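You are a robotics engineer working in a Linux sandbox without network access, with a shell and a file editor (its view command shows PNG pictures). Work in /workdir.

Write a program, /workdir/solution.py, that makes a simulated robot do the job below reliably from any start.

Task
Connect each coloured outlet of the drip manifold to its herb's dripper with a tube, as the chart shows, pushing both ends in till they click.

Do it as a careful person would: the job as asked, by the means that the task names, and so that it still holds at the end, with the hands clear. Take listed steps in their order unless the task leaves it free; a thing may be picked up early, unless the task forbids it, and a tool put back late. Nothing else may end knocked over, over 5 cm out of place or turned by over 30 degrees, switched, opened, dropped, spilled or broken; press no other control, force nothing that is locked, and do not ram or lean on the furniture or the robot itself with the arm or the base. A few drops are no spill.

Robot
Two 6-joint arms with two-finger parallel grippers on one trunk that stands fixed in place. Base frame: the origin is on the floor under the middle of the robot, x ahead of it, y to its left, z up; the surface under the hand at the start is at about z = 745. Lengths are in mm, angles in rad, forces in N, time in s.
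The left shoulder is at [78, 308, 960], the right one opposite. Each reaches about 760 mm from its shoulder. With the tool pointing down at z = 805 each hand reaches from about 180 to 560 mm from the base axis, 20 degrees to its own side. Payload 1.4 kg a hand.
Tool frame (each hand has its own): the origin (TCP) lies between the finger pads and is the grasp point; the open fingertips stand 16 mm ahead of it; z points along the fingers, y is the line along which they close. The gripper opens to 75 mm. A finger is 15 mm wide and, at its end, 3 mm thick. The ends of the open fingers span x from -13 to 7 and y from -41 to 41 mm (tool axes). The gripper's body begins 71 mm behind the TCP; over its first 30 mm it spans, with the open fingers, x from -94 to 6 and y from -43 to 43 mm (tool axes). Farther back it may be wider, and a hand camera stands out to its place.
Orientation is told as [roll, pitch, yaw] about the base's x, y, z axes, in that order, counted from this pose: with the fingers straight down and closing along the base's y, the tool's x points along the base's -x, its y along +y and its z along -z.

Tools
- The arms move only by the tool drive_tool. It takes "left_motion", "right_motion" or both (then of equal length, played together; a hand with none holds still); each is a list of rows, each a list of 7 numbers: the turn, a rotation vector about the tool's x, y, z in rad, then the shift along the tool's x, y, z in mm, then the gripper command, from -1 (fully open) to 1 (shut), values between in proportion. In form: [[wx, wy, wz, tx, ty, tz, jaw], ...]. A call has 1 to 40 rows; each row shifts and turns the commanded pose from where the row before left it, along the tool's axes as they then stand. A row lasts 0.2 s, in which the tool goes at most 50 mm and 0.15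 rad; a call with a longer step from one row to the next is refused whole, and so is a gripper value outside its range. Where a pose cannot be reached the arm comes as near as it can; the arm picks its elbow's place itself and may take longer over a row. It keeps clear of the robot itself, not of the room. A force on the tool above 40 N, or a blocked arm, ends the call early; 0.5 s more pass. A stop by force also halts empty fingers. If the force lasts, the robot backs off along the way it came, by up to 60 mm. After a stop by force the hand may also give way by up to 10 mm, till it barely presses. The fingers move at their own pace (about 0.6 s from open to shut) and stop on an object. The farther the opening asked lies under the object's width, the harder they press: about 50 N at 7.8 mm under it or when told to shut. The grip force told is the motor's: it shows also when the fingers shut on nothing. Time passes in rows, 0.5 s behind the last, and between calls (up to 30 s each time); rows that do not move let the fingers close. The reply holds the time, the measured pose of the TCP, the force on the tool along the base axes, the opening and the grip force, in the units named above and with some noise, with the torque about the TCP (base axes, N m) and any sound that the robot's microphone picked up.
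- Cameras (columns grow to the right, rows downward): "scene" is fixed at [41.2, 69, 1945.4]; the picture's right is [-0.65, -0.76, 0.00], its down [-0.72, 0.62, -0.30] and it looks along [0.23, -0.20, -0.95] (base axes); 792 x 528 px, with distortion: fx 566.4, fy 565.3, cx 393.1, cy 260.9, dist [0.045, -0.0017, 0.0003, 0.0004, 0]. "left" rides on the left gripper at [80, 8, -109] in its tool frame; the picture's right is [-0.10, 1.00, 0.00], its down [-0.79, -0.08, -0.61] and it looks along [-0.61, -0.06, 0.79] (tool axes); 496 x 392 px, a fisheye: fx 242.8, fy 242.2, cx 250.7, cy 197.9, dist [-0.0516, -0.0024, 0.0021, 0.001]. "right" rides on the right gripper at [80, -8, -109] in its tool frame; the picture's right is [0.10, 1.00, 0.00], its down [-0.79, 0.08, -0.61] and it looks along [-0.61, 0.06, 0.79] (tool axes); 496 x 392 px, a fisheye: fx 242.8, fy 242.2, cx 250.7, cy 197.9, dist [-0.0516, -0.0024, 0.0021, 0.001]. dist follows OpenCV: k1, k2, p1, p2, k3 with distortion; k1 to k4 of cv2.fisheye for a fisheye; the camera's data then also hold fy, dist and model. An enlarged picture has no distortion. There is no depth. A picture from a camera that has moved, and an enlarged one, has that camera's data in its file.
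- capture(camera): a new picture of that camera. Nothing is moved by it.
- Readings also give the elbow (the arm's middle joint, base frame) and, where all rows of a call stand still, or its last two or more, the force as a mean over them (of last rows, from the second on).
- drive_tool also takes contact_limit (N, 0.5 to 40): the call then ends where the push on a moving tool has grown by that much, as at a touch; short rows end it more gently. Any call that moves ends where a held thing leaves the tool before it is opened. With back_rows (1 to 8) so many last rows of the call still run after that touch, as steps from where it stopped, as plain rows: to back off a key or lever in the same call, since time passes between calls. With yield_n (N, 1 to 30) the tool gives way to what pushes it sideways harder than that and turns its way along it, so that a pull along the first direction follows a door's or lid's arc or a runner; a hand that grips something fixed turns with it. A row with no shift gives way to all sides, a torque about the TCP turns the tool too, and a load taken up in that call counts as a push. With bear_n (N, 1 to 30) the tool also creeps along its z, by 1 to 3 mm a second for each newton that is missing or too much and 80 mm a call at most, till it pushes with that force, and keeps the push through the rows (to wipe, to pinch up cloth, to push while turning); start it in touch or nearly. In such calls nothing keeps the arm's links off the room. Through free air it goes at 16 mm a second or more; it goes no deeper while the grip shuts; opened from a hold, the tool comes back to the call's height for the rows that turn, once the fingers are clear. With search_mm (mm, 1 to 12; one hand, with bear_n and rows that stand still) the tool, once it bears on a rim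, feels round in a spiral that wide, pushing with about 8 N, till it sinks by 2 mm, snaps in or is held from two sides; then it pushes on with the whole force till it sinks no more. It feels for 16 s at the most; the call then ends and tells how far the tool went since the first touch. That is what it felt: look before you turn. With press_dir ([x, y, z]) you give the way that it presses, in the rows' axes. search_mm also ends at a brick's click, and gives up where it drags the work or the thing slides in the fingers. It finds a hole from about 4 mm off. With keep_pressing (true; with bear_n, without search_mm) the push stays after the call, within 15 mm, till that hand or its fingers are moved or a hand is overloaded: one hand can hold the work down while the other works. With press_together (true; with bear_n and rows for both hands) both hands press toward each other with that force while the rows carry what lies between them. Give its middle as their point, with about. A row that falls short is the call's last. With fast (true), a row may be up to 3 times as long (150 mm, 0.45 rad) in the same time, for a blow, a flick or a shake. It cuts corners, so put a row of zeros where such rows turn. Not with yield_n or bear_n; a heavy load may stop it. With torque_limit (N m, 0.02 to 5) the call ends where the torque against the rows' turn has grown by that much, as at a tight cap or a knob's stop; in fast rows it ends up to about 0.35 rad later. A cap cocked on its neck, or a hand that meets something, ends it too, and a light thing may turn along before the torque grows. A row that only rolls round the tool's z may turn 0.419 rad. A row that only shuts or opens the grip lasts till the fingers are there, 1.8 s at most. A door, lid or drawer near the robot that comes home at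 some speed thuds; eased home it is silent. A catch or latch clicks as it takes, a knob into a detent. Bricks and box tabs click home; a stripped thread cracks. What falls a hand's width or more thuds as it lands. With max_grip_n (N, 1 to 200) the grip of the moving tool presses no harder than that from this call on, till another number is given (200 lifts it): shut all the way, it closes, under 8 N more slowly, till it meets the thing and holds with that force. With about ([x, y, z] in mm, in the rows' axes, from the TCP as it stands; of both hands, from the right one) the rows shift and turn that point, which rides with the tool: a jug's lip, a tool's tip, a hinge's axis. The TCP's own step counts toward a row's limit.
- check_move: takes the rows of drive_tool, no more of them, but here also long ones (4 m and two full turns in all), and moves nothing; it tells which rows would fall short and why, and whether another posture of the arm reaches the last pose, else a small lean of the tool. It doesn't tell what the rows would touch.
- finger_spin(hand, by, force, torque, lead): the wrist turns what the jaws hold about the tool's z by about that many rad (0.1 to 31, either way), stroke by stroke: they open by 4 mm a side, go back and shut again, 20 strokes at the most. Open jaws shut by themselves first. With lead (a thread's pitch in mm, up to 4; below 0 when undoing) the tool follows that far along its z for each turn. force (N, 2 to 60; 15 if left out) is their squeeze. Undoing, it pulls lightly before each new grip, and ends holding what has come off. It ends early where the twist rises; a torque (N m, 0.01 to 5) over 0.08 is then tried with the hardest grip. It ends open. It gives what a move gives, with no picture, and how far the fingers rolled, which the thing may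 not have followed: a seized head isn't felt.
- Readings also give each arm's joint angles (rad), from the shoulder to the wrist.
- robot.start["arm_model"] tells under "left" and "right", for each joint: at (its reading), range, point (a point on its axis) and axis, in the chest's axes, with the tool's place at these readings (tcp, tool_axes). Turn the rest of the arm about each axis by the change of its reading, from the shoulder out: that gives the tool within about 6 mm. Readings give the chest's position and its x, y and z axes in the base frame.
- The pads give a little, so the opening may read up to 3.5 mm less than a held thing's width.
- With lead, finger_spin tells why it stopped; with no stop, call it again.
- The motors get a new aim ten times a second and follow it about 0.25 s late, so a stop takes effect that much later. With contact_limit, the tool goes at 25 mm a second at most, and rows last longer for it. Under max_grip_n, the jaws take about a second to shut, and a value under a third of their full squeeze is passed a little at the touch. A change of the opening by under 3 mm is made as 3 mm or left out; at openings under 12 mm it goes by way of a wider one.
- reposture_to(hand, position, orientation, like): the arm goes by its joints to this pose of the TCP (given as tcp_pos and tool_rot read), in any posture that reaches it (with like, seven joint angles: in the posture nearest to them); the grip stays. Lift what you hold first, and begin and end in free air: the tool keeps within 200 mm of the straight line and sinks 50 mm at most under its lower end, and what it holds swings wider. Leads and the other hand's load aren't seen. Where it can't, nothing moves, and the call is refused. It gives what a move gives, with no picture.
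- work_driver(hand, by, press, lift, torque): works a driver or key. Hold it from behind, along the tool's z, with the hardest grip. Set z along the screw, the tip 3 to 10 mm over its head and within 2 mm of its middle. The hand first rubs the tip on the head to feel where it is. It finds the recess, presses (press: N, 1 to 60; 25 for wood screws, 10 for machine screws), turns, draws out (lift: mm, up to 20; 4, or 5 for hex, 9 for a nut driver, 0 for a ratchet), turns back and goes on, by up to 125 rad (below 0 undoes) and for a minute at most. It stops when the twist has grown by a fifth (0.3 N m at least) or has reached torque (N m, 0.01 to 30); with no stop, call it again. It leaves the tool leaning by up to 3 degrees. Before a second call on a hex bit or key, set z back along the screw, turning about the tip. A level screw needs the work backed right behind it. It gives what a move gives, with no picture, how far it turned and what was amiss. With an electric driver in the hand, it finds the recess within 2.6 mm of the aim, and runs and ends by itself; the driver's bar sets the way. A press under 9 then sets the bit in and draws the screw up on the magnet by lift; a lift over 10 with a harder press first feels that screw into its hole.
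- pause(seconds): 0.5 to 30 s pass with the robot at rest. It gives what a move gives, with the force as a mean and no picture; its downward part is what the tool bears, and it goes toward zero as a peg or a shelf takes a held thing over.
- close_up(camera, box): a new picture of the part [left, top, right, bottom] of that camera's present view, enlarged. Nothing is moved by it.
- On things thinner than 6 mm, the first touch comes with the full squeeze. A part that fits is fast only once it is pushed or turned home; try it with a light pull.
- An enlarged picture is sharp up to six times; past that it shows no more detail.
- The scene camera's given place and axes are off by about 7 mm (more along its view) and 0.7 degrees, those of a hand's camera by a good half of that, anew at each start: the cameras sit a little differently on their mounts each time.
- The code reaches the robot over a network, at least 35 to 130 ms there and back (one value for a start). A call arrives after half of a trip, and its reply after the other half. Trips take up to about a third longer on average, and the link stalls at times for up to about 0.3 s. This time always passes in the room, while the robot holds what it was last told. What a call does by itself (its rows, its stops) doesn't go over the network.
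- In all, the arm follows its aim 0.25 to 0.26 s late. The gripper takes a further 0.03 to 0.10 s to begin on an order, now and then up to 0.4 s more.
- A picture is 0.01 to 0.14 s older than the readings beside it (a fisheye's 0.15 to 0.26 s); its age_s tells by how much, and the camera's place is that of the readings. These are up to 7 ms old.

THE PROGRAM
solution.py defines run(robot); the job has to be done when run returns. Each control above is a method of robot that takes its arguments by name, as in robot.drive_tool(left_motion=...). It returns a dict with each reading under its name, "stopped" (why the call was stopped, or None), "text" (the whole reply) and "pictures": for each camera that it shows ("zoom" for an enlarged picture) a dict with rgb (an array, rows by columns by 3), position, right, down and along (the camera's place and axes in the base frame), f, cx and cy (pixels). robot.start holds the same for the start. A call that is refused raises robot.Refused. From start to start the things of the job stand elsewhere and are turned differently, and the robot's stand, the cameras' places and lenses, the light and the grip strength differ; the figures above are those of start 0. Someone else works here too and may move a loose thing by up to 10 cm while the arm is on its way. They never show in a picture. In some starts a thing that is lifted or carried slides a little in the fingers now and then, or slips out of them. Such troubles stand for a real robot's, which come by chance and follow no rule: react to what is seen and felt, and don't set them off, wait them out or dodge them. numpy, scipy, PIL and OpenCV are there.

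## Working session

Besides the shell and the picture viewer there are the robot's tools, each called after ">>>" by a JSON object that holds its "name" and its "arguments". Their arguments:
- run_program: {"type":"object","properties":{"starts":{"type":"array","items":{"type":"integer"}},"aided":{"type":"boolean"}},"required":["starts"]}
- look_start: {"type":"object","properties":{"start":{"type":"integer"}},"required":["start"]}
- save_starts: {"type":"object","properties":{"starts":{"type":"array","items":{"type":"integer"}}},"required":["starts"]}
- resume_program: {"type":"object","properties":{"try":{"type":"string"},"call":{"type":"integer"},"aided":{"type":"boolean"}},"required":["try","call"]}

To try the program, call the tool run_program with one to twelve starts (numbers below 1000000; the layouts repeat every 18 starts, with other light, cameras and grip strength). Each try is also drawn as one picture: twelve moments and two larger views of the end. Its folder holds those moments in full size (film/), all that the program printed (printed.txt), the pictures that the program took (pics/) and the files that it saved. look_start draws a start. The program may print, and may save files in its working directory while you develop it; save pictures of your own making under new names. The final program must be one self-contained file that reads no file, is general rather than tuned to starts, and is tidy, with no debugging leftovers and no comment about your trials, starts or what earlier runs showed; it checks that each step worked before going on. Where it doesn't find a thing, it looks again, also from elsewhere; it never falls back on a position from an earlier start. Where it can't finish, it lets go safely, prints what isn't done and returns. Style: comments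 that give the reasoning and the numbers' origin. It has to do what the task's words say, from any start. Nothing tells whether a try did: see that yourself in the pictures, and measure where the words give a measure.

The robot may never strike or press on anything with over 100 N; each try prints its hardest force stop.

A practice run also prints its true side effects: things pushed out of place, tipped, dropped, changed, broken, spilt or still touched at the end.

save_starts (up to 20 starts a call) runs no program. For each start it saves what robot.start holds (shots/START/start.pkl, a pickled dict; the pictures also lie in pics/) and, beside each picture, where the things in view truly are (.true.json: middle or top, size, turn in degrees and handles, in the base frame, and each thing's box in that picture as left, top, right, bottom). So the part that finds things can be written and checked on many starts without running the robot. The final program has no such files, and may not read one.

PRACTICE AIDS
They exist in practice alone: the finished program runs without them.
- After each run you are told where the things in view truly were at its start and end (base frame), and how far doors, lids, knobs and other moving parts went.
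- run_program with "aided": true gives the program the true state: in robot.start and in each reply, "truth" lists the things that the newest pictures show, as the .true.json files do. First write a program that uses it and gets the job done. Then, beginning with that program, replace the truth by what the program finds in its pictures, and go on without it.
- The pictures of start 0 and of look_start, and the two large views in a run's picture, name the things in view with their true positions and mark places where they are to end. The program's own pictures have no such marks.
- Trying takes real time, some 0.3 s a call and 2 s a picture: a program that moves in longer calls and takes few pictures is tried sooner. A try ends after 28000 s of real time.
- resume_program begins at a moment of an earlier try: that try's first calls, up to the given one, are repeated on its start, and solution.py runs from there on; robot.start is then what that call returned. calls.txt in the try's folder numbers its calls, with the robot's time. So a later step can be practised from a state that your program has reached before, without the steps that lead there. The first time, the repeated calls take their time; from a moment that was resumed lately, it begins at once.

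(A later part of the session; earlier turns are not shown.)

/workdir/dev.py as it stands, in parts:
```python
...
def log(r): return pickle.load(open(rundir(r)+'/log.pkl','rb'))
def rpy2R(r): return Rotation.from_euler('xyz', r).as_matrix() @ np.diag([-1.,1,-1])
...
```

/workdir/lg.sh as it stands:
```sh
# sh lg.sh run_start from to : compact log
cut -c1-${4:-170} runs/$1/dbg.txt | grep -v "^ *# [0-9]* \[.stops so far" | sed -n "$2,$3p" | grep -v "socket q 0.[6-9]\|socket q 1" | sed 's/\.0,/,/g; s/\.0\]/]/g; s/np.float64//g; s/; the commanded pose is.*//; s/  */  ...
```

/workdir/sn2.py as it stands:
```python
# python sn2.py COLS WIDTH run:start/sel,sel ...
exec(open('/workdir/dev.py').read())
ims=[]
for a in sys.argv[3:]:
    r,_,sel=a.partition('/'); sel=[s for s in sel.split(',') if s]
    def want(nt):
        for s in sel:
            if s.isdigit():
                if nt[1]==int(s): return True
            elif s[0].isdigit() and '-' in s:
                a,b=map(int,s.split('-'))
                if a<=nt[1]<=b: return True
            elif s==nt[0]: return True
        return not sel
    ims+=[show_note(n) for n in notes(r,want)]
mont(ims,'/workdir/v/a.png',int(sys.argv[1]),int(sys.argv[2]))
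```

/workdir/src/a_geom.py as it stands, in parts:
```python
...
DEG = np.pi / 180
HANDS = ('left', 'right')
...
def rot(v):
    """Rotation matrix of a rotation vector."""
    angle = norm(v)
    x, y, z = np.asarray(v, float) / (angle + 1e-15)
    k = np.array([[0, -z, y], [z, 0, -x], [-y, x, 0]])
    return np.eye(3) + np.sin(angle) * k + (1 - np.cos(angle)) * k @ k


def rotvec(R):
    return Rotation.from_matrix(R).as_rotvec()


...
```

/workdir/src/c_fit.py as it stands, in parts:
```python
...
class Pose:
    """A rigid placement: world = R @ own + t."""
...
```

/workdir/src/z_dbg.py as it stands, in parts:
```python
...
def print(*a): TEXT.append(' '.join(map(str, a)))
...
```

View /workdir/v/a.png

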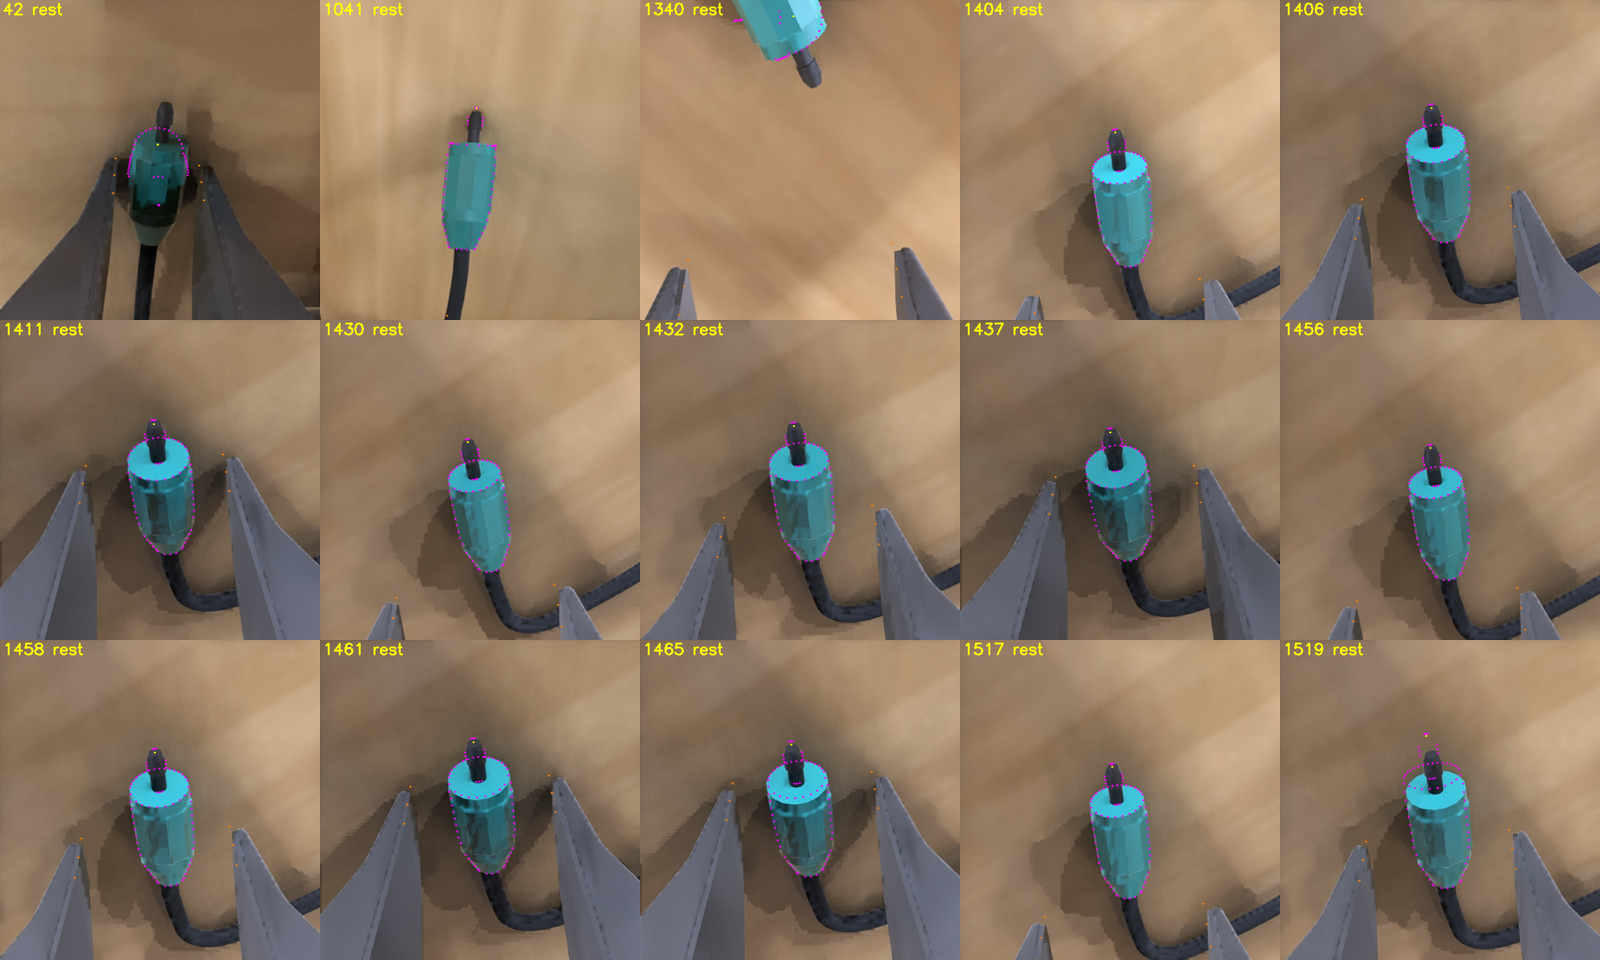

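```bash
cd /workdir; sh lg.sh 033_start2 631 780 150 | cut -c1-140
```

```text
 E2 right 953 landed 244 err -10 tilt 58 askew -2 cost 2.1
 grasp slant 68 twist -0 roll 0 lean 10 open 34 back 16
 rest q 0.99 tilt 61 az -112 [ 20. -440. 8.1] ([351, -440, 756], 155, 59)
 grasp slant 68 twist -0 roll 0 lean 7 open 34 back 16
 rest q 0.99 tilt 58 az -112 [ 20.4 -439. 8.5] ([351, -440, 756], 155, 59)
 rest q 0.93 tilt 56 az -112 [ 20.5 -438.5 8.5] ([351, -440, 756], 155, 59)
 miss -0.1 [ 0.1 0.1 -0.5] [-0.9 -0.2 1.5]
 held slant 67.5 lat -0.4 face [13.5 1. 13.5] over 15.5 q 0.84 tilt 60.7 w 12.6 ([350, -440, 756], 155, 59)
 carry 5 yaw -55 az -45 lean 28 n=964 need 125
 held slant 55.7 lat 0.8 face [10.7 0.8 19.8] over 16.3 q 0.73 tilt 28.2 w 12.6 ([343, -133, 829], 31, 39)
 pivot push 1.0 short -4.5 tilt 4/-12 dz -0.1 give 4.5 [ 3.1 2.4 -0.4] (0.1, 7.1)
 pivot push 0.0 short 0.3 tilt -9/-12 dz 0.6 give 4.5 [-0.4 0.1 0.5] (0.1, 6.5)
 held slant 55.7 lat 0.8 face [11.5 0.8 18.4] over 16.2 q 0.81 tilt 27.9 w 12.6 ([328, -115, 828], 31, 39)
 pivot push 1.0 short -1.0 tilt 13/-10 dz 1.1 give 4.5 [-0.9 -0.1 0.7] (0.1, 6.8)
 pivot push 0.8 short -0.2 tilt -1/-10 dz 1.0 give 4.5 [-1.8 -2.1 1.5] (0.1, 6.7)
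 pivot push 0.7 short -0.8 tilt -12/-10 dz 1.2 give 4.6 [-0.5 -0.8 0.2] (0, 7.3)
 held slant 18.9 lat 0.2 face [ 2.6 -0.6 23.6] over 15.9 q 0.34 tilt 7.6 w 12.6 ([333, -116, 827], 31, 40)
 carry 5 yaw -55 az -45 lean 19 n=989 need 125
 held slant 67.3 lat -0.1 face [13.7 0. 13.5] over 15.7 q 0.78 tilt 47.9 w 12.6 ([326, -105, 836], 32, 47)
 AGAIN a pose is out of reach 993
 held slant 67.2 lat 0.1 face [13.8 0.1 14.2] over 16.1 q 0.82 tilt 47.6 w 12.6 ([328, -104, 870], 32, 47)
 carry 5 yaw 15 az -45 lean 27 n=997 need 181
 held slant 66.4 lat -0.1 face [14. 1. 13.6] over 16.0 q 0.72 tilt 37.6 w 12.6 ([363, -104, 832], 101, 38)
 pivot push 1.0 short 4.2 tilt 36/-11 dz 2.8 give 6.6 [3.3 1. 0.9] (0.1, 5.1)
 pivot push 1.6 short 4.3 tilt 33/-11 dz 3.0 give 6.6 [2.5 0.1 0.5] (0, 5.3)
 pivot push 2.3 short -0.2 tilt 18/-11 dz 0.6 give 6.6 [-0.5 -1.7 3.4] (0.1, 5.8)
 pivot push 2.2 short -4.5 tilt -6/-11 dz -2.0 give 6.7 [ 2. -0.3 1.4] (0, 6.4)
 pivot push 1.6 short -8.9 tilt -32/-11 dz -0.9 give 6.7 [ 0.4 1.1 -0.3] (0, 5.7)
 held slant 10.4 lat -0.4 face [ 0.7 0.2 22.1] over 14.2 q 0.49 tilt 15.8 w 12.6 ([321, -121, 820], 98, 40)
 carry 5 yaw 15 az -45 lean 10 n=1015 need 181
 held slant 65.2 lat -0.1 face [11.3 0.8 14.4] over 13.8 q 0.82 tilt 56.4 w 12.6 ([316, -116, 836], 100, 57)
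 held slant 66.5 lat -0.9 face [10.1 1.6 13.1] over 12.2 q 0.29 tilt 2.1 w 13.0 ([320, -118, 824], 99, 51)
 # 1025 ["OOR=row 4 (row 4: the arm would meet the robot's body; short by 4.0 mm and 0.017 r
 AGAIN the arm fell short 1025
 held slant 80.4 lat -4.2 face [12. -0.7 12.5] over 13.6 q 0.18 tilt 17.3 w 13.0 ([339, -95, 850], 100, 52)
TROUBLE the connector cannot be seen in the hand 1029
 put down at [ -12.9 -417.2 6.4] 60 1032
 candidates [(0.8, -2, -394, 6)]
 E2 right 1039 landed 202 err -1 tilt 44 askew 49 cost 4.5
 grasp slant 60 twist -0 roll -20 lean 20 open 34 back 16
 rest q 1.06 tilt 47 az -73 [ -3.9 -385.3 10.7] ([327, -387, 760], 158, 45)
 grasp slant 67 twist -13 roll -5 lean 24 open 34 back 15
 rest q 0.99 tilt 45 az -72 [ -4.6 -383.9 11.3] ([327, -387, 760], 158, 45)
 rest q 0.91 tilt 43 az -71 [ -4.5 -382.7 11. ] ([327, -387, 760], 158, 45)
 miss 0.1 [-0.5 -1.3 0.6] [-0.4 -0.7 1.8]
 held slant 71.5 lat 0.8 face [14.5 1.3 10.8] over 15.6 q 0.79 tilt 47.7 w 12.6 ([323, -387, 759], 151, 47)
 carry 5 yaw -25 az -45 lean 31 n=1050 need 132
 held slant 71.1 lat 0.0 face [15. 0.6 11.2] over 16.2 q 0.76 tilt 40.0 w 12.6 ([352, -126, 829], 42, 40)
 pivot push 1.0 short 4.1 tilt 36/-18 dz 2.2 give 4.6 [ 1.5 -0.3 0. ] (0, 5.2)
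 pivot push 1.9 short -1.7 tilt 18/-18 dz -0.7 give 4.6 [ 0.9 -0.1 0.3] (0, 5.9)
 pivot push 1.5 short -2.4 tilt -1/-18 dz -2.1 give 4.5 [0.1 0.4 0.2] (0.1, 6.1)
 pivot push 1.0 short -3.2 tilt -22/-18 dz 0.0 give 4.5 [ 1.9 1.9 -0.1] (0, 5.6)
 held slant 53.4 lat 1.6 face [10.8 1.2 17.9] over 15.5 q 0.82 tilt 22.1 w 12.6 ([327, -116, 825], 42, 40)
 pivot push 1.0 short -3.9 tilt 13/-10 dz -2.9 give 5.4 [ 0.6 1.5 -0.1] (0.1, 7.5)
 pivot push 0.3 short 0.6 tilt 1/-10 dz -1.1 give 5.4 [1.5 1.1 0. ] (0.1, 7.2)
 pivot push 0.4 short -0.2 tilt -10/-10 dz -0.6 give 5.3 [ 0.7 -0.3 0.1] (0, 7.2)
 held slant 53.4 lat 1.6 face [10.9 1.1 18.5] over 15.8 q 0.79 tilt 36.4 w 12.6 ([330, -116, 832], 47, 55)
 pivot push 1.0 short -3.9 tilt 13/-10 dz -2.6 give 5.5 [1.2 0.8 0. ] (0.1, 6.1)
 pivot push 0.3 short 2.1 tilt 4/-10 dz -0.3 give 5.4 [1.1 1.6 0.2] (0.1, 6.5)
 pivot push 0.7 short 1.0 tilt -8/-10 dz -0.3 give 5.3 [1.2 0.4 0.1] (0.2, 6.4)
 held slant 72.4 lat -0.0 face [15.3 0.5 10.4] over 16.3 q 0.67 tilt 55.3 w 12.6 ([334, -115, 830], 47, 55)
 pivot push 1.0 short 2.2 tilt 32/-18 dz 1.0 give 4.5 [ 3.1 -0.1 0. ] (0.1, 6.1)
 pivot push 1.5 short 2.8 tilt 24/-18 dz 1.3 give 4.5 [ 1.5 -1.3 -1.2] (0.1, 5.8)
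 pivot push 2.1 short 3.6 tilt 18/-18 dz 2.0 give 4.5 [ 3. -1. -0.2] (0, 5.8)
 pivot push 2.9 short -1.8 tilt 0/-18 dz -2.2 give 4.4 [ 1. -2. 1.3] (0, 6.2)
 pivot push 2.5 short -5.1 tilt -26/-18 dz -0.1 give 4.4 [-0.3 -2.2 1. ] (0.1, 6.1)
 held slant 59.9 lat -0.1 face [13.1 0.4 13.9] over 15.1 q 0.75 tilt 27.6 w 12.6 ([326, -125, 823], 38, 27)
 AGAIN the connector does not turn in the fingers 1101
 held slant 60.2 lat -0.5 face [13.8 -0. 13. ] over 15.3 q 0.77 tilt 27.9 w 12.6 ([326, -128, 859], 38, 27)
 carry 5 yaw 45 az -45 lean 26 n=1105 need 226
 held slant 60.0 lat -0.5 face [13.1 0.6 14.2] over 15.3 q 0.72 tilt 34.2 w 12.6 ([348, -96, 829], 109, 34)
 pivot push 1.0 short 3.2 tilt 28/-10 dz 3.4 give 6.9 [1. 2. 2.] (0, 6.6)
 pivot push 1.5 short -1.3 tilt 11/-10 dz -0.2 give 6.9 [ 0.3 -0.8 1.1] (0, 4.9)
 pivot push 1.3 short -0.7 tilt -5/-10 dz -0.4 give 6.9 [0.7 0.6 1.1] (0.1, 5.9)
 pivot push 1.2 short -1.0 tilt -12/-10 dz -0.1 give 6.9 [2.1 1.2 1. ] (0.1, 5.6)
 held slant 58.5 lat 0.4 face [12.6 1.2 13.6] over 14.5 q 0.79 tilt 33.1 w 12.6 ([334, -109, 826], 109, 36)
 pivot push 1.0 short 0.8 tilt 21/-10 dz 1.4 give 6.9 [-0.6 1.2 0.4] (0, 7.3)
 pivot push 1.1 short -1.8 tilt 2/-10 dz -0.9 give 6.9 [1.6 0.6 0.2] (0.2, 6.7)
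 pivot push 0.9 short 0.3 tilt -9/-10 dz 0.1 give 6.9 [ 0.2 -0.1 -0.2] (0.1, 6.4)
 held slant 59.7 lat 0.1 face [11.9 0.7 14.6] over 14.5 q 0.70 tilt 34.3 w 12.6 ([335, -107, 827], 109, 36)
 pivot push 1.0 short 2.5 tilt 26/-10 dz 3.3 give 6.9 [ 0.9 0.9 -0.7] (0, 5.9)
 pivot push 1.4 short -3.1 tilt 5/-10 dz -0.8 give 7.0 [0.8 0.3 0.7] (0, 6.3)
 pivot push 0.9 short 1.6 tilt -6/-10 dz 0.5 give 6.9 [0.9 1.6 1.5] (0.1, 6.0)
 pivot push 1.1 short -0.6 tilt -11/-10 dz 0.5 give 6.9 [1.1 1. 0.5] (0, 6.2)
 held slant 57.3 lat 0.0 face [11.4 0.9 15.2] over 14.3 q 0.81 tilt 32.0 w 12.6 ([334, -109, 827], 109, 37)
 pivot push 1.0 short 3.8 tilt 27/-10 dz 3.0 give 6.9 [-0.3 1.5 0.5] (0.1, 6.0)
 pivot push 1.6 short -3.8 tilt 4/-10 dz -1.5 give 7.0 [1.1 1.1 0.5] (0.1, 6.5)
 pivot push 1.0 short 1.0 tilt -8/-10 dz -0.1 give 7.0 [0.9 1.2 1.1] (0.1, 5.3)
 held slant 59.3 lat 0.0 face [11.8 0.8 14.2] over 14.1 q 0.76 tilt 33.8 w 12.6 ([334, -109, 826], 109, 37)
 AGAIN the connector does not turn in the fingers 1155
 held slant 62.5 lat 0.3 face [12. 1. 13.5] over 14.0 q 0.65 tilt 37.5 w 12.6 ([334, -109, 859], 110, 38)
 carry 5 yaw -5 az -45 lean 26 n=1159 need 153
 held slant 59.6 lat 0.3 face [11.1 0.6 14.6] over 13.8 q 0.70 tilt 34.3 w 12.6 ([354, -117, 826], 60, 37)
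 pivot push 1.0 short 4.0 tilt 30/-10 dz 3.0 give 5.8 [ 2. -0.1 1. ] (0, 5.7)
 pivot push 1.7 short -2.3 tilt 11/-10 dz -0.5 give 5.8 [1.1 0.1 1.9] (0.2, 5.6)
 pivot push 1.3 short -1.7 tilt -7/-10 dz -0.9 give 5.8 [ 0.7 0.8 -0.7] (0.1, 6.1)
 held slant 51.1 lat 0.8 face [ 9. 0.8 17.8] over 13.9 q 0.62 tilt 25.6 w 12.6 ([336, -114, 826], 60, 39)
 pivot push 1.0 short -3.7 tilt 2/-10 dz -1.7 give 5.9 [ 2.3 2.6 -1.2] (0.1, 7.3)
 pivot push 0.4 short -1.0 tilt -12/-10 dz -1.0 give 5.8 [1.2 0.8 0.1] (0.1, 6.9)
 held slant 55.6 lat 0.7 face [ 9.3 1. 16.6] over 13.3 q 0.86 tilt 29.8 w 12.6 ([333, -116, 827], 60, 39)
 pivot push 1.0 short -0.3 tilt 15/-10 dz -0.8 give 5.9 [1.8 0.8 0.6] (0, 6.3)
 pivot push 1.0 short -2.2 tilt -5/-10 dz -1.7 give 5.9 [1.7 1.9 0.9] (0.2, 6.4)
 pivot push 0.6 short 0.3 tilt -9/-10 dz -1.1 give 5.8 [1.1 0.8 1.1] (0, 5.7)
 held slant 55.5 lat 0.9 face [ 9.5 1.3 16.7] over 13.6 q 0.62 tilt 29.8 w 12.6 ([334, -116, 824], 60, 41)
 pivot push 1.0 short -2.1 tilt 10/-10 dz -0.5 give 5.9 [ 2.1 2.3 -0.6] (0.1, 7.3)
 pivot push 0.6 short -1.5 tilt -7/-10 dz -0.4 give 5.8 [ 0. 0.3 -0.3] (0, 6.9)
 held slant 67.9 lat 0.1 face [12.1 0.6 11.7] over 13.5 q 0.80 tilt 42.3 w 12.6 ([333, -116, 827], 60, 43)
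 AGAIN the connector does not turn in the fingers 1204
 held slant 67.8 lat 0.2 face [11.8 0.5 11.6] over 13.2 q 0.65 tilt 42.4 w 12.6 ([333, -116, 862], 60, 43)
 carry 5 yaw -45 az -45 lean 34 n=1208 need 127
 held slant 53.1 lat 1.0 face [ 8.4 0.8 18.8] over 14.0 q 0.76 tilt 19.4 w 12.6 ([347, -131, 828], 18, 34)
 pivot push 1.0 short -2.3 tilt -0/-18 dz -1.1 give 4.3 [ 0.9 -0.5 0.4] (0.1, 7.0)
 pivot push 0.5 short -0.3 tilt -15/-18 dz -0.1 give 4.3 [-1.8 -0.7 0.5] (0.1, 7.4)
 held slant 67.9 lat -0.2 face [11.2 0. 13.3] over 13.3 q 0.68 tilt 34.4 w 12.6 ([330, -113, 828], 18, 34)
 pivot push 1.0 short 3.7 tilt 30/-18 dz 1.5 give 4.2 [ 0.4 -3.4 0. ] (0, 5.9)
 pivot push 1.9 short 3.0 tilt 24/-18 dz 1.5 give 4.2 [ 0.6 -2.6 -1.1] (0, 6.6)
 pivot push 2.6 short 2.6 tilt 16/-18 dz 1.1 give 4.2 [ 2.8 -1.5 -1. ] (0.1, 6.5)
 pivot push 3.2 short 3.4 tilt 11/-18 dz 1.0 give 4.2 [ 1.6 -3.1 0.7] (0, 6.1)
 pivot push 4.0 short 2.9 tilt 4/-18 dz 1.1 give 4.2 [ 1.4 -3.4 0.5] (0.1, 6.4)
 pivot push 4.7 short 3.0 tilt -3/-18 dz 1.1 give 4.2 [ 2.6 -3.9 2. ] (0.1, 6.7)
 pivot push 5.4 short -0.9 tilt -19/-18 dz 1.7 give 4.2 [ 3.3 -2.8 2.2] (0, 5.2)
 held slant 31.7 lat 0.2 face [ 2.4 -0. 20.4] over 12.4 q 0.89 tilt 2.4 w 13.0 ([335, -125, 827], 17, 2)
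 carry 5 yaw -55 az -45 lean 32 n=1234 need 125
 held slant 31.8 lat 0.1 face [ 1.8 -0. 20.8] over 12.4 q 0.93 tilt 0.6 w 13.0 ([331, -115, 834], 7, 0)
```

```bash
cd /workdir; python sn2.py 5 380 33:2/965-1130
```

```text
(no output)
```

View /workdir/v/a.png

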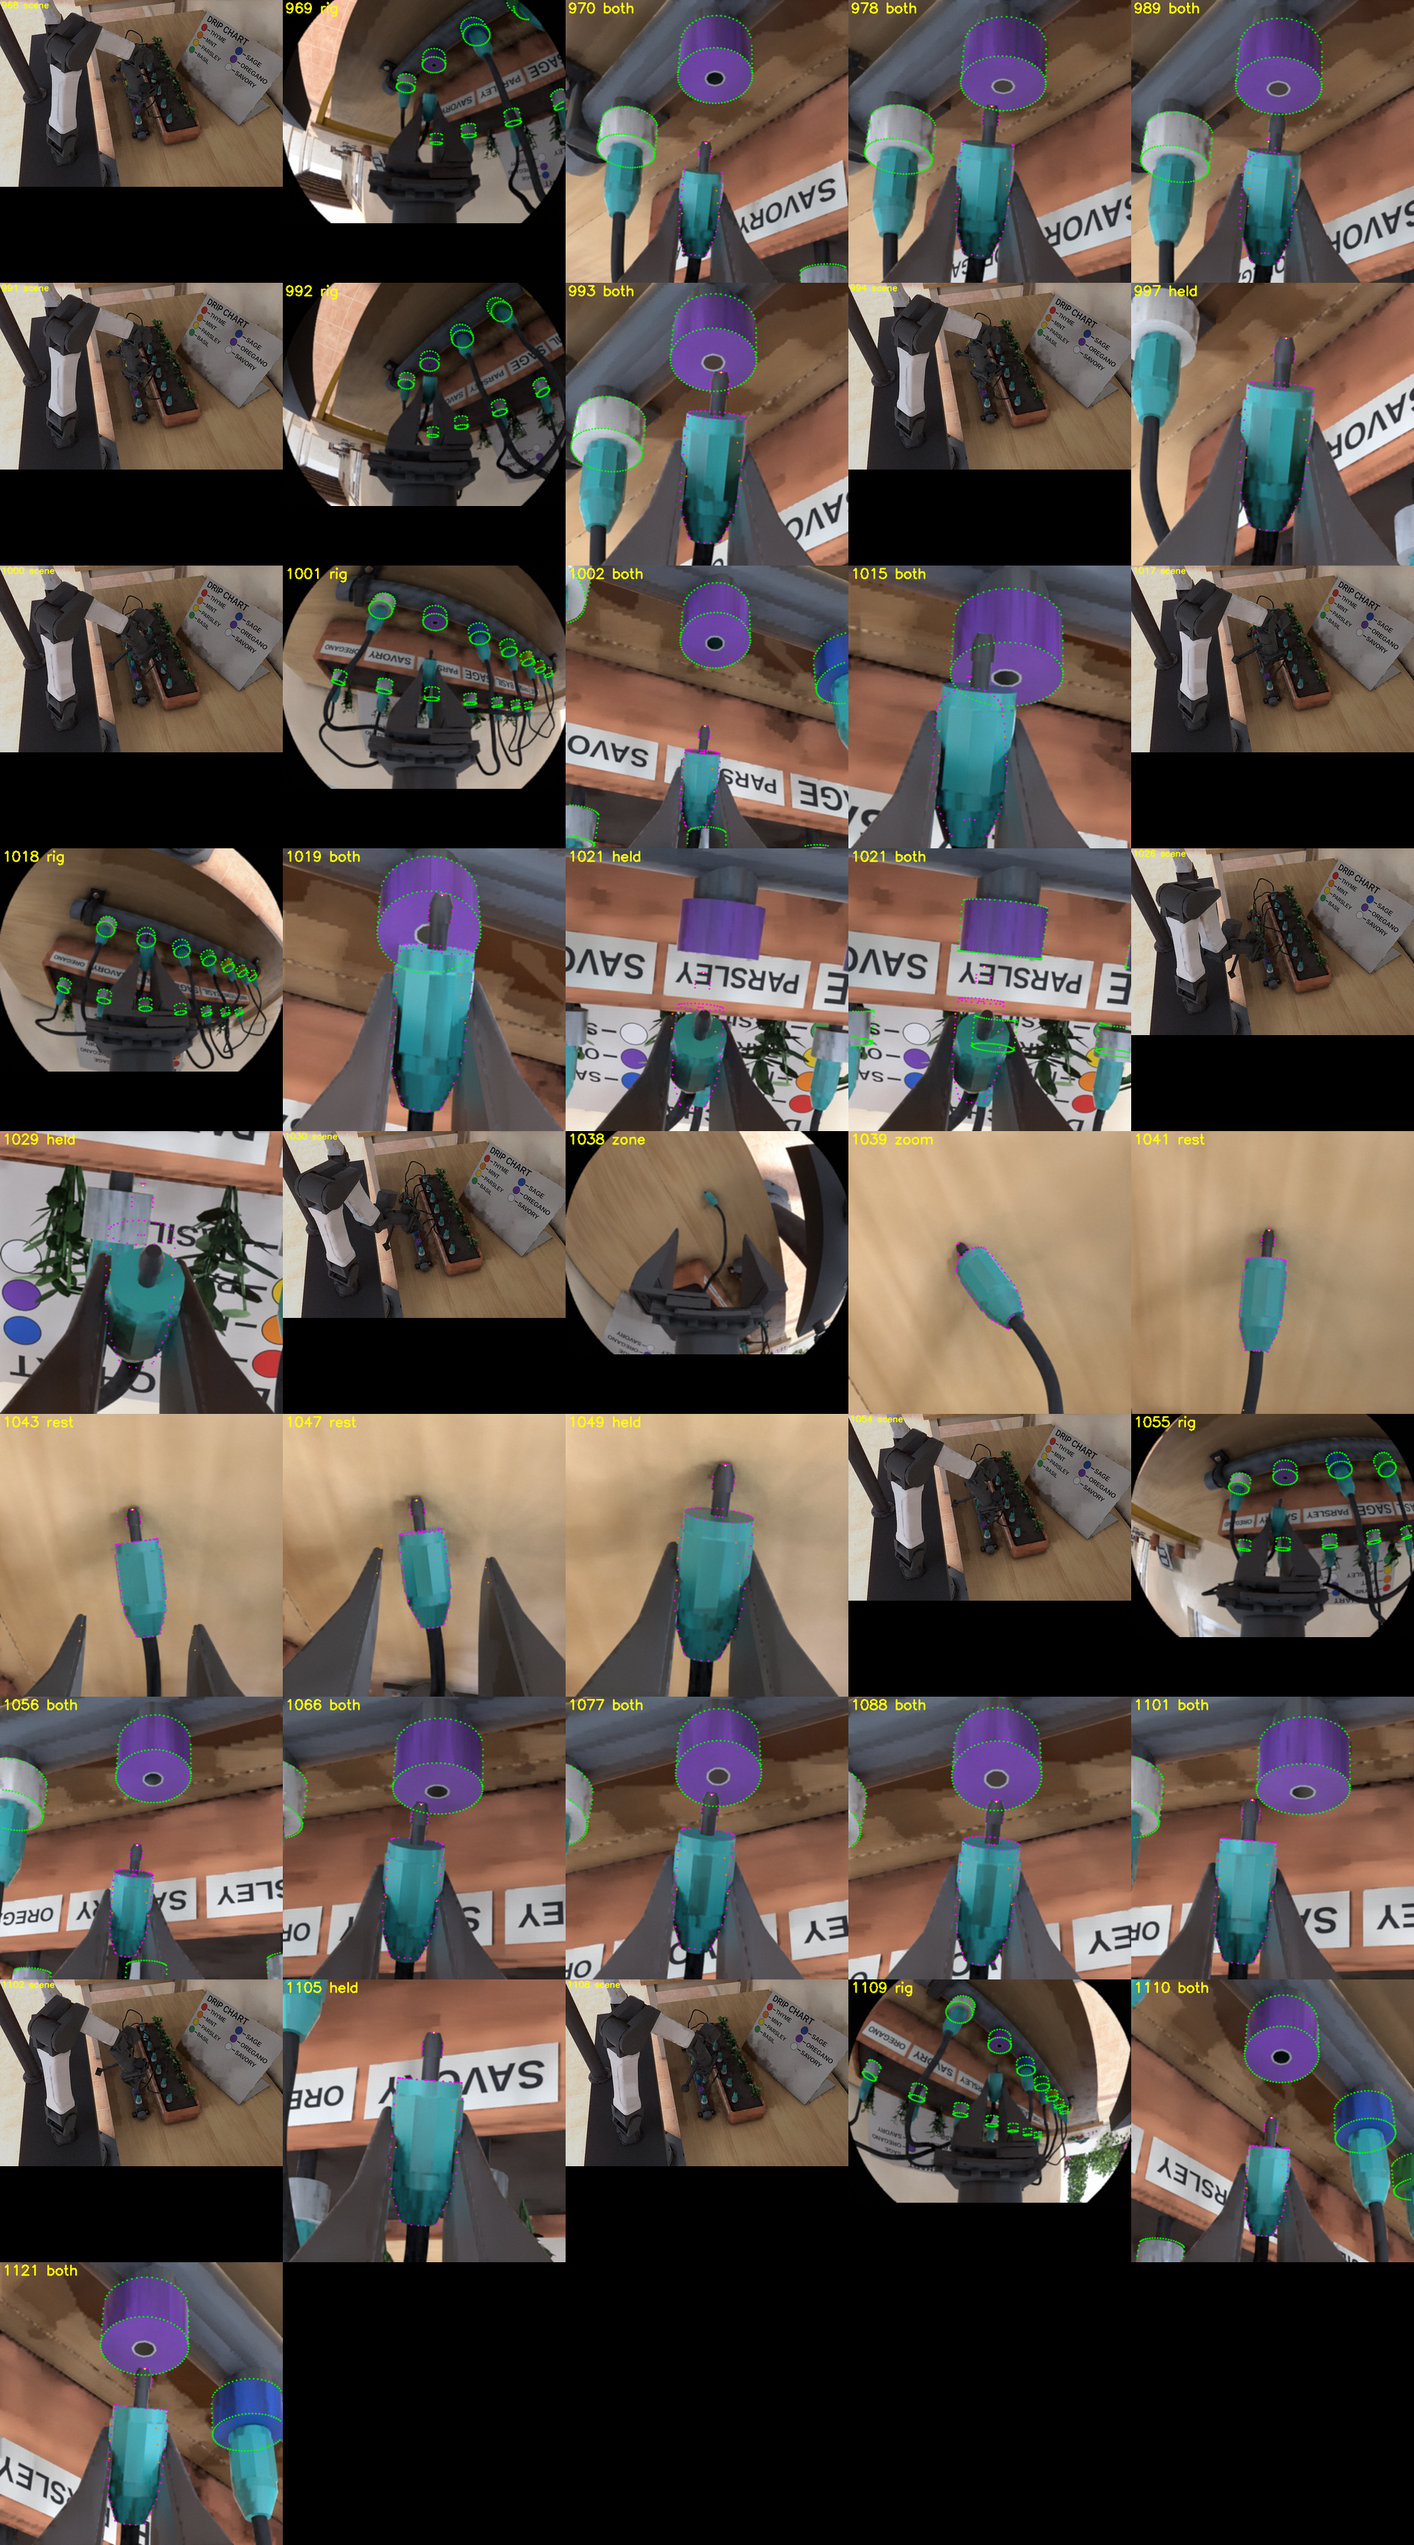

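```bash
cd /workdir; cat > t45.py <<'E'
exec(open('/workdir/dev.py').read())
L=log(sys.argv[1]); a,b=int(sys.argv[2]),int(sys.argv[3])
aim={h:Pose(L[0][2][h+'_tcp_pos'],rpy2R(L[0][2][h+'_tool_rot'])) for h in HANDS}
for i,(name,k,r) in enumerate(L[:b+1]):
    for h in HANDS:
        if h+'_motion' in k:
            for row in k[h+'_motion']: aim[h]=aim[h]@Pose(row[3:6],rot(row[:3]))
            rd=Pose(r[h+'_tcp_pos'],rpy2R(r[h+'_tool_rot']))
            if i>=a: print(i,h[0],len(k[h+'_motion']),'read',rd.t,'cmd-read',aim[h].t-rd.t,rotvec(aim[h].R@rd.R.T)/DEG,'F',np.array(r[h+'_wrist_force']),r[h+'_gripper_width'])
            if r['stopped'] or 'short by' in r['text']: aim[h]=rd
E
python t45.py 33:2 292 326
```

```text
292 l 4 read [276.5 398.1 794.3] cmd-read [3.19 1.91 4.63] [ 0.22 -0.26  0.01] F [ 0.8 -0.4 -0.8] 12.6
293 l 40 read [ 539.2    7.7 1275.5] cmd-read [ 3.21 -2.97  3.45] [-0.12 -0.44 -0.29] F [ 5.4 -3.1  4.5] 12.6
294 l 13 read [ 402.8 -289.2 1251.6] cmd-read [2.11 0.01 2.01] [-0.29 -0.42 -0.05] F [-4.5  7.9 -5.3] 12.6
295 l 17 read [ 408.5 -300.1 1037.8] cmd-read [5.37 1.65 0.43] [-0.09  0.11  0.12] F [-5.   7.8 -3.2] 12.6
298 l 16 read [ 418.7 -109.8  896.5] cmd-read [5.14 0.69 5.91] [-0.52 -0.32 -0.04] F [ 1.9 -1.4  0.1] 12.6
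302 l 2 read [ 424.2 -109.7  894.3] cmd-read [ 4.21  0.82 -1.75] [-0.07  0.46 -0.35] F [-2.   2.   0.3] 12.6
303 l 2 read [ 420.3 -109.5  888.8] cmd-read [ 4.67  2.25 -0.73] [-0.07  0.4  -0.12] F [ 3.1 -1.8  0.7] 12.6
304 l 2 read [ 422.7 -107.4  887.8] cmd-read [ 3.51  1.49 -0.5 ] [-0.07  0.38 -0.19] F [-2.   1.3 -0.7] 12.6
305 l 3 read [ 422.2 -107.1  873.3] cmd-read [ 2.59  0.08 -0.21] [-0.04  0.24 -0.36] F [ 2.7 -2.3  0.2] 12.6
306 l 1 read [ 421.6 -107.4  873.1] cmd-read [ 3.19  0.38 -0.01] [-0.13  0.18 -0.17] F [-2.  2. -1.] 13.3
307 l 5 read [418.8 -98.3 873. ] cmd-read [12.42  7.11  5.15] [ 0.51 -1.33  0.91] F [-1.6 -1.5 -1.3] 13.3
308 l 3 read [419.6 -93.5 875.7] cmd-read [17.37  6.89  5.08] [ 0.41 -2.54  1.  ] F [ 0.6 -2.8  0.5] 13.7
309 l 3 read [420.2 -89.6 876.7] cmd-read [17.85 10.15  1.1 ] [ 1.04 -2.29  1.27] F [-0.8 -3.   1.3] 13.7
310 l 2 read [421.3 -86.8 877.5] cmd-read [20.31 10.99  1.42] [ 1.24 -2.97  1.43] F [-2.2 -1.8  0.2] 13.7
311 l 2 read [421.7 -85.8 877.6] cmd-read [20.92 12.06  0.68] [ 1.72 -3.12  1.46] F [-0.3 -2.6  0.9] 13.7
312 l 1 read [422.5 -83.2 878. ] cmd-read [20.12  9.46  0.28] [ 0.91 -3.    1.29] F [-1.9 -0.4  0.4] 12.6
313 l 6 read [419.8 -85.4 892. ] cmd-read [3.67 1.58 2.48] [ 0.16 -0.42 -0.11] F [ 2.1 -3.  -0.1] 12.6
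315 l 3 read [ 421.2 -108.1  890.4] cmd-read [ 2.51  0.91 -0.73] [0.74 0.2  0.13] F [-1.2  0.8  0.2] 12.6
316 l 2 read [ 420.5 -108.3  889.7] cmd-read [ 2.87  1.17 -1.62] [ 0.6   0.16 -0.09] F [0.2 0.1 0.6] 12.6
317 l 2 read [ 420.8 -107.1  888. ] cmd-read [ 3.48  0.62 -0.72] [ 0.27  0.16 -0.37] F [-1.4  1.7 -0.7] 12.6
318 l 3 read [ 419.7 -106.8  871.2] cmd-read [ 3.27 -0.53  1.48] [-0.41 -0.04 -0.22] F [-3.   2.4 -0.5] 12.6
319 l 1 read [ 420.1 -107.3  872.6] cmd-read [ 2.87 -0.03  0.08] [-0.17  0.07 -0.29] F [-1.6  2.6 -0.6] 13.7
320 l 5 read [420.7 -99.3 874.3] cmd-read [10.83  6.49  6.17] [ 0.19 -1.07  0.73] F [ 0.2 -2.6 -0.9] 13.7
321 l 3 read [420.6 -95.6 875.7] cmd-read [14.37  9.97  4.49] [ 0.88 -1.71  1.13] F [-0.7 -1.4 -1.1] 13.7
322 l 3 read [421.3 -90.9 877.1] cmd-read [17.13 11.01  3.01] [ 1.34 -2.3   1.21] F [ 0.5 -2.3 -0.2] 13.7
323 l 2 read [421.4 -89.4 877.3] cmd-read [19.11 12.01  3.18] [ 1.61 -2.79  1.48] F [-1.6 -1.  -0.2] 13.7
324 l 2 read [421.8 -87.5 878.1] cmd-read [19.56 11.9   1.86] [ 1.43 -2.75  1.5 ] F [-0.4 -2.8  1. ] 13.7
325 l 1 read [421.7 -87.5 878. ] cmd-read [19.66 11.9   1.96] [ 1.41 -2.79  1.42] F [-1.  -3.4  0.6] 12.6
326 l 6 read [419.  -90.  891.9] cmd-read [3.54 1.19 2.09] [ 0.23 -0.42 -0.  ] F [-0.8  1.7 -1. ] 12.6
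```

```bash
cd /workdir; sh lg.sh 033_start13 503 600 150 | cut -c1-135
```

```text
 carry 1 yaw 57 az 47 lean 26 n=760 need 125
 held slant 64.7 lat -0.1 face [ 9.9 -0.4 12.7] over 11.9 q 0.79 tilt 38.9 w 12.9 ([341, 228, 832], -56, 39)
 pivot push 1.0 short 0.7 tilt 27/-10 dz 1.5 give 4.2 [0.8 1. 2.4] (7.5, 0.1)
 pivot push 1.2 short 0.4 tilt 14/-10 dz -0.1 give 4.1 [1.7 0.3 1.3] (7.4, 0.0)
 pivot push 1.2 short -0.3 tilt -1/-10 dz -0.7 give 4.1 [0.2 0.8 1. ] (7.3, 0.1)
 pivot push 1.2 short 2.9 tilt -2/-10 dz -0.4 give 4.1 [ 2.1 -0.6 1.1] (6.8, 0.1)
 pivot push 1.9 short -1.3 tilt -13/-10 dz -0.1 give 4.1 [0.2 1.4 2.3] (6.6, 0.1)
 held slant 14.2 lat -1.7 face [ 0.6 -0.9 19.3] over 11.4 q 0.50 tilt 11.4 w 12.9 ([326, 222, 824], -55, 39)
 carry 1 yaw 57 az 47 lean 14 n=779 need 125
 held slant 65.0 lat -0.1 face [10.7 -0.6 11.9] over 12.2 q 0.81 tilt 51.4 w 12.9 ([319, 208, 834], -52, 51)
 AGAIN the connector has slid in the fingers 783
 held slant 60.3 lat -0.3 face [10.5 -0.2 13.3] over 12.7 q 0.68 tilt 46.8 w 12.9 ([315, 210, 867], -51, 51)
 carry 1 yaw 17 az 47 lean 26 n=787 need 141
 held slant 61.5 lat -0.4 face [ 8.8 -0.3 14.8] over 11.8 q 0.62 tilt 36.1 w 12.9 ([351, 219, 828], -95, 39)
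 pivot push 1.0 short 1.7 tilt 26/-10 dz 1.4 give 5.9 [ 2. -0.5 0. ] (6.7, 0.1)
 pivot push 1.3 short -1.9 tilt 7/-10 dz -1.0 give 5.9 [0.2 2.5 1. ] (6.9, 0.0)
 pivot push 1.0 short -0.3 tilt -7/-10 dz -1.0 give 5.8 [ 0.6 -0.2 0.5] (7.4, 0.1)
 held slant 65.0 lat 0.0 face [10.8 -0. 11.9] over 12.3 q 0.82 tilt 39.3 w 12.9 ([336, 215, 826], -95, 39)
 pivot push 1.0 short 3.5 tilt 35/-10 dz 3.9 give 5.8 [ 2. 1.3 -0.9] (7.2, 0.1)
 pivot push 1.6 short 4.0 tilt 33/-10 dz 4.5 give 5.8 [2.3 0.3 0. ] (6.7, 0.1)
 pivot push 2.3 short 3.4 tilt 28/-10 dz 3.8 give 5.8 [2.3 0.9 2.8] (6.8, 0.0)
 pivot push 2.9 short -2.6 tilt 8/-10 dz 0.6 give 5.9 [1.7 0.3 1.3] (5, 0.1)
 pivot push 2.4 short -2.8 tilt -14/-10 dz 0.9 give 5.8 [0.3 0.8 1.3] (5.6, 0.1)
 held slant 65.9 lat -0.1 face [10.4 0.1 12.1] over 12.1 q 0.83 tilt 40.0 w 12.9 ([338, 215, 827], -95, 40)
 pivot push 1.0 short 3.2 tilt 35/-10 dz 3.2 give 5.9 [ 2. 0.5 -1. ] (5.7, 0.0)
 pivot push 1.5 short 4.2 tilt 34/-10 dz 3.0 give 5.8 [ 2.6 0.2 -0.9] (6.2, 0.1)
 pivot push 2.3 short 4.0 tilt 31/-10 dz 2.7 give 5.8 [ 3.7 1.7 -0.5] (5.9, 0.1)
 pivot push 2.9 short 3.7 tilt 28/-10 dz 2.7 give 5.8 [ 4. 1.7 -0.8] (6.2, 0.1)
 pivot push 3.6 short 4.2 tilt 25/-10 dz 2.7 give 5.8 [4.8 1.5 1. ] (5.3, 0.1)
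 pivot push 4.3 short 3.1 tilt 20/-10 dz 2.3 give 5.8 [3.6 1.5 0. ] (6.1, 0.0)
 pivot push 4.8 short 3.5 tilt 15/-10 dz 2.5 give 5.8 [3.7 1.4 0.5] (5.1, 0.1)
 pivot push 5.4 short 3.7 tilt 10/-10 dz 2.2 give 5.8 [5.3 1.8 1.3] (6.1, 0.2)
 pivot push 6.1 short 2.7 tilt 3/-10 dz 2.4 give 5.7 [6.8 1.7 1.1] (6.2, 0.1)
 pivot push 6.5 short 3.2 tilt -2/-10 dz 0.8 give 5.7 [3.1 3.5 1.7] (5.6, 0.0)
 pivot push 7.0 short 2.3 tilt -4/-10 dz 0.8 give 5.7 [4.9 2.7 0.7] (6.2, 0.0)
 held slant 40.3 lat -0.1 face [ 3.6 0.1 18.7] over 11.2 q 0.91 tilt 14.2 w 12.9 ([345, 219, 826], -98, 14)
 pivot push 1.0 short 5.7 tilt 16/-10 dz 2.6 give 5.8 [ 3.4 -0.2 -0.5] (7.3, 0.2)
 pivot push 2.0 short 4.6 tilt 14/-10 dz 2.1 give 5.8 [1.8 2.6 0.7] (7.4, 0.1)
 pivot push 2.8 short 5.1 tilt 14/-10 dz 2.2 give 5.8 [3.8 1.7 0.8] (7.2, 0.1)
 pivot push 3.7 short 4.7 tilt 13/-10 dz 1.8 give 5.8 [3. 3.1 0.6] (7.1, 0.1)
 pivot push 4.5 short 4.0 tilt 10/-10 dz 1.5 give 5.7 [ 4.4 3.1 -0.4] (7.6, 0.0)
 pivot push 5.2 short 3.7 tilt 6/-10 dz 1.7 give 5.7 [5.4 1.7 2.1] (5.2, 0.1)
 pivot push 5.8 short 3.4 tilt 1/-10 dz 1.0 give 5.7 [5.9 0.8 0.8] (6.1, 0.0)
 pivot push 6.4 short 1.6 tilt -6/-10 dz 0.4 give 5.7 [5.5 2.5 1.1] (6, 0.1)
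 pivot push 6.7 short 0.4 tilt -9/-10 dz 0.2 give 5.8 [6.5 0.3 0.7] (6.1, 0.1)
 held slant 26.3 lat 0.2 face [-0.8 -0.1 20.2] over 11.0 q 0.93 tilt 0.8 w 12.9 ([342, 216, 826], -99, 1)
 carry 1 yaw 17 az 47 lean 26 n=845 need 141
 held slant 26.5 lat 0.1 face [-0.4 -0.1 20.3] over 11.3 q 0.87 tilt 0.4 w 12.9 ([327, 211, 834], -99, 1)
 held slant 26.5 lat 0.1 face [-0.7 -0. 20.4] over 11.2 q 1.00 tilt 0.3 w 12.9 ([327, 212, 825], -99, 1)
 entry drop None ([330, 212, 814], -99, 1)
 held slant 26.3 lat 0.4 face [-0.3 0.2 19.6] over 10.7 q 0.79 tilt 0.6 w 12.9 ([330, 212, 814], -99, 1)
 touch: top-tip [ 5. -0.5 -0. ] moved [ 6.4 2.3 -5.3] ([330, 212, 814], -99, 1)
 entry drop 1.8 ([331, 212, 812], -100, 1)
 held slant 25.8 lat -0.2 face [-0.4 0.3 19.9] over 11.0 q 0.72 tilt 0.7 w 12.9 ([331, 212, 812], -100, 1)
 touch: top-tip [ 7.4 -0.4 -0. ] moved [ 3. 1.6 -1.9] ([331, 212, 812], -100, 1)
 entry drop 0.3 ([331, 212, 812], -100, 2)
 held slant 27.1 lat 0.4 face [-0.6 0.5 20.1] over 11.0 q 0.67 tilt 2.8 w 12.9 ([331, 212, 812], -100, 2)
 touch: top-tip [ 7.7 -0.7 -0. ] moved [ 0.2 0.3 -0.1] ([331, 212, 812], -100, 2)
 entry drop 0.5 ([331, 212, 811], -100, 1)
 held slant 19.0 lat -0.5 face [ 0.5 0.2 17.6] over 9.6 q 0.67 tilt 6.6 w 12.9 ([331, 212, 811], -100, 1)
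 touch: top-tip [ 6.3 -0.3 -0. ] moved [ 1.4 0.4 -0.8] ([331, 212, 811], -100, 1)
 entry drop 0.1 ([332, 213, 811], -99, 8)
 held slant 25.1 lat -0.1 face [-0.3 0.2 20.2] over 11.3 q 0.70 tilt 7.8 w 12.9 ([332, 213, 811], -99, 8)
 touch: top-tip [ 6.9 -0.3 -0. ] moved [-2.7 -0.2 -0.3] ([332, 213, 811], -99, 8)
 entry drop -0.5 ([331, 212, 811], -100, 2)
 held slant 25.5 lat 0.1 face [-0.7 0.2 20.4] over 11.3 q 0.70 tilt 1.9 w 12.9 ([331, 212, 811], -100, 2)
 touch: top-tip [ 7.6 -0.5 -0. ] moved [ 1.3 -0. 0.8] ([331, 212, 811], -100, 2)
 entry drop 0.2 ([331, 212, 811], -100, 2)
 held slant 26.5 lat 0.3 face [-0.9 0.2 20.4] over 11.2 q 0.64 tilt 2.7 w 12.9 ([331, 212, 811], -100, 2)
 touch: top-tip [ 8.3 -0.6 -0. ] moved [ 0.5 -0. -0. ] ([331, 212, 811], -100, 2)
 entry drop -0.0 ([330, 212, 811], -100, 1)
 held slant 25.5 lat 0.1 face [-0.8 0.3 20.4] over 11.3 q 0.66 tilt 0.4 w 12.9 ([330, 212, 811], -100, 1)
 touch: top-tip [ 8.3 -0.5 -0. ] moved [ 0.3 0. -0.1] ([330, 212, 811], -100, 1)
 AGAIN the spigot does not find the hole 899
 held slant 25.5 lat 0.1 face [-0.6 -0.1 19.9] over 10.9 q 0.93 tilt 2.7 w 12.9 ([340, 212, 853], -100, 2)
 carry 1 yaw -23 az 47 lean 26 n=903 need 196
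 held slant 25.8 lat 0.4 face [-1.2 0.3 22.2] over 12.6 q 0.78 tilt 1.8 w 12.9 ([335, 214, 837], -139, 1)
 held slant 26.0 lat -0.2 face [-0.4 0.5 20.3] over 11.4 q 0.76 tilt 0.9 w 12.9 ([332, 215, 829], -139, 1)
```

```bash
cd /workdir; python sn2.py 6 300 33:13/779-783,845-870,903-925
```

```text
(no output)
```

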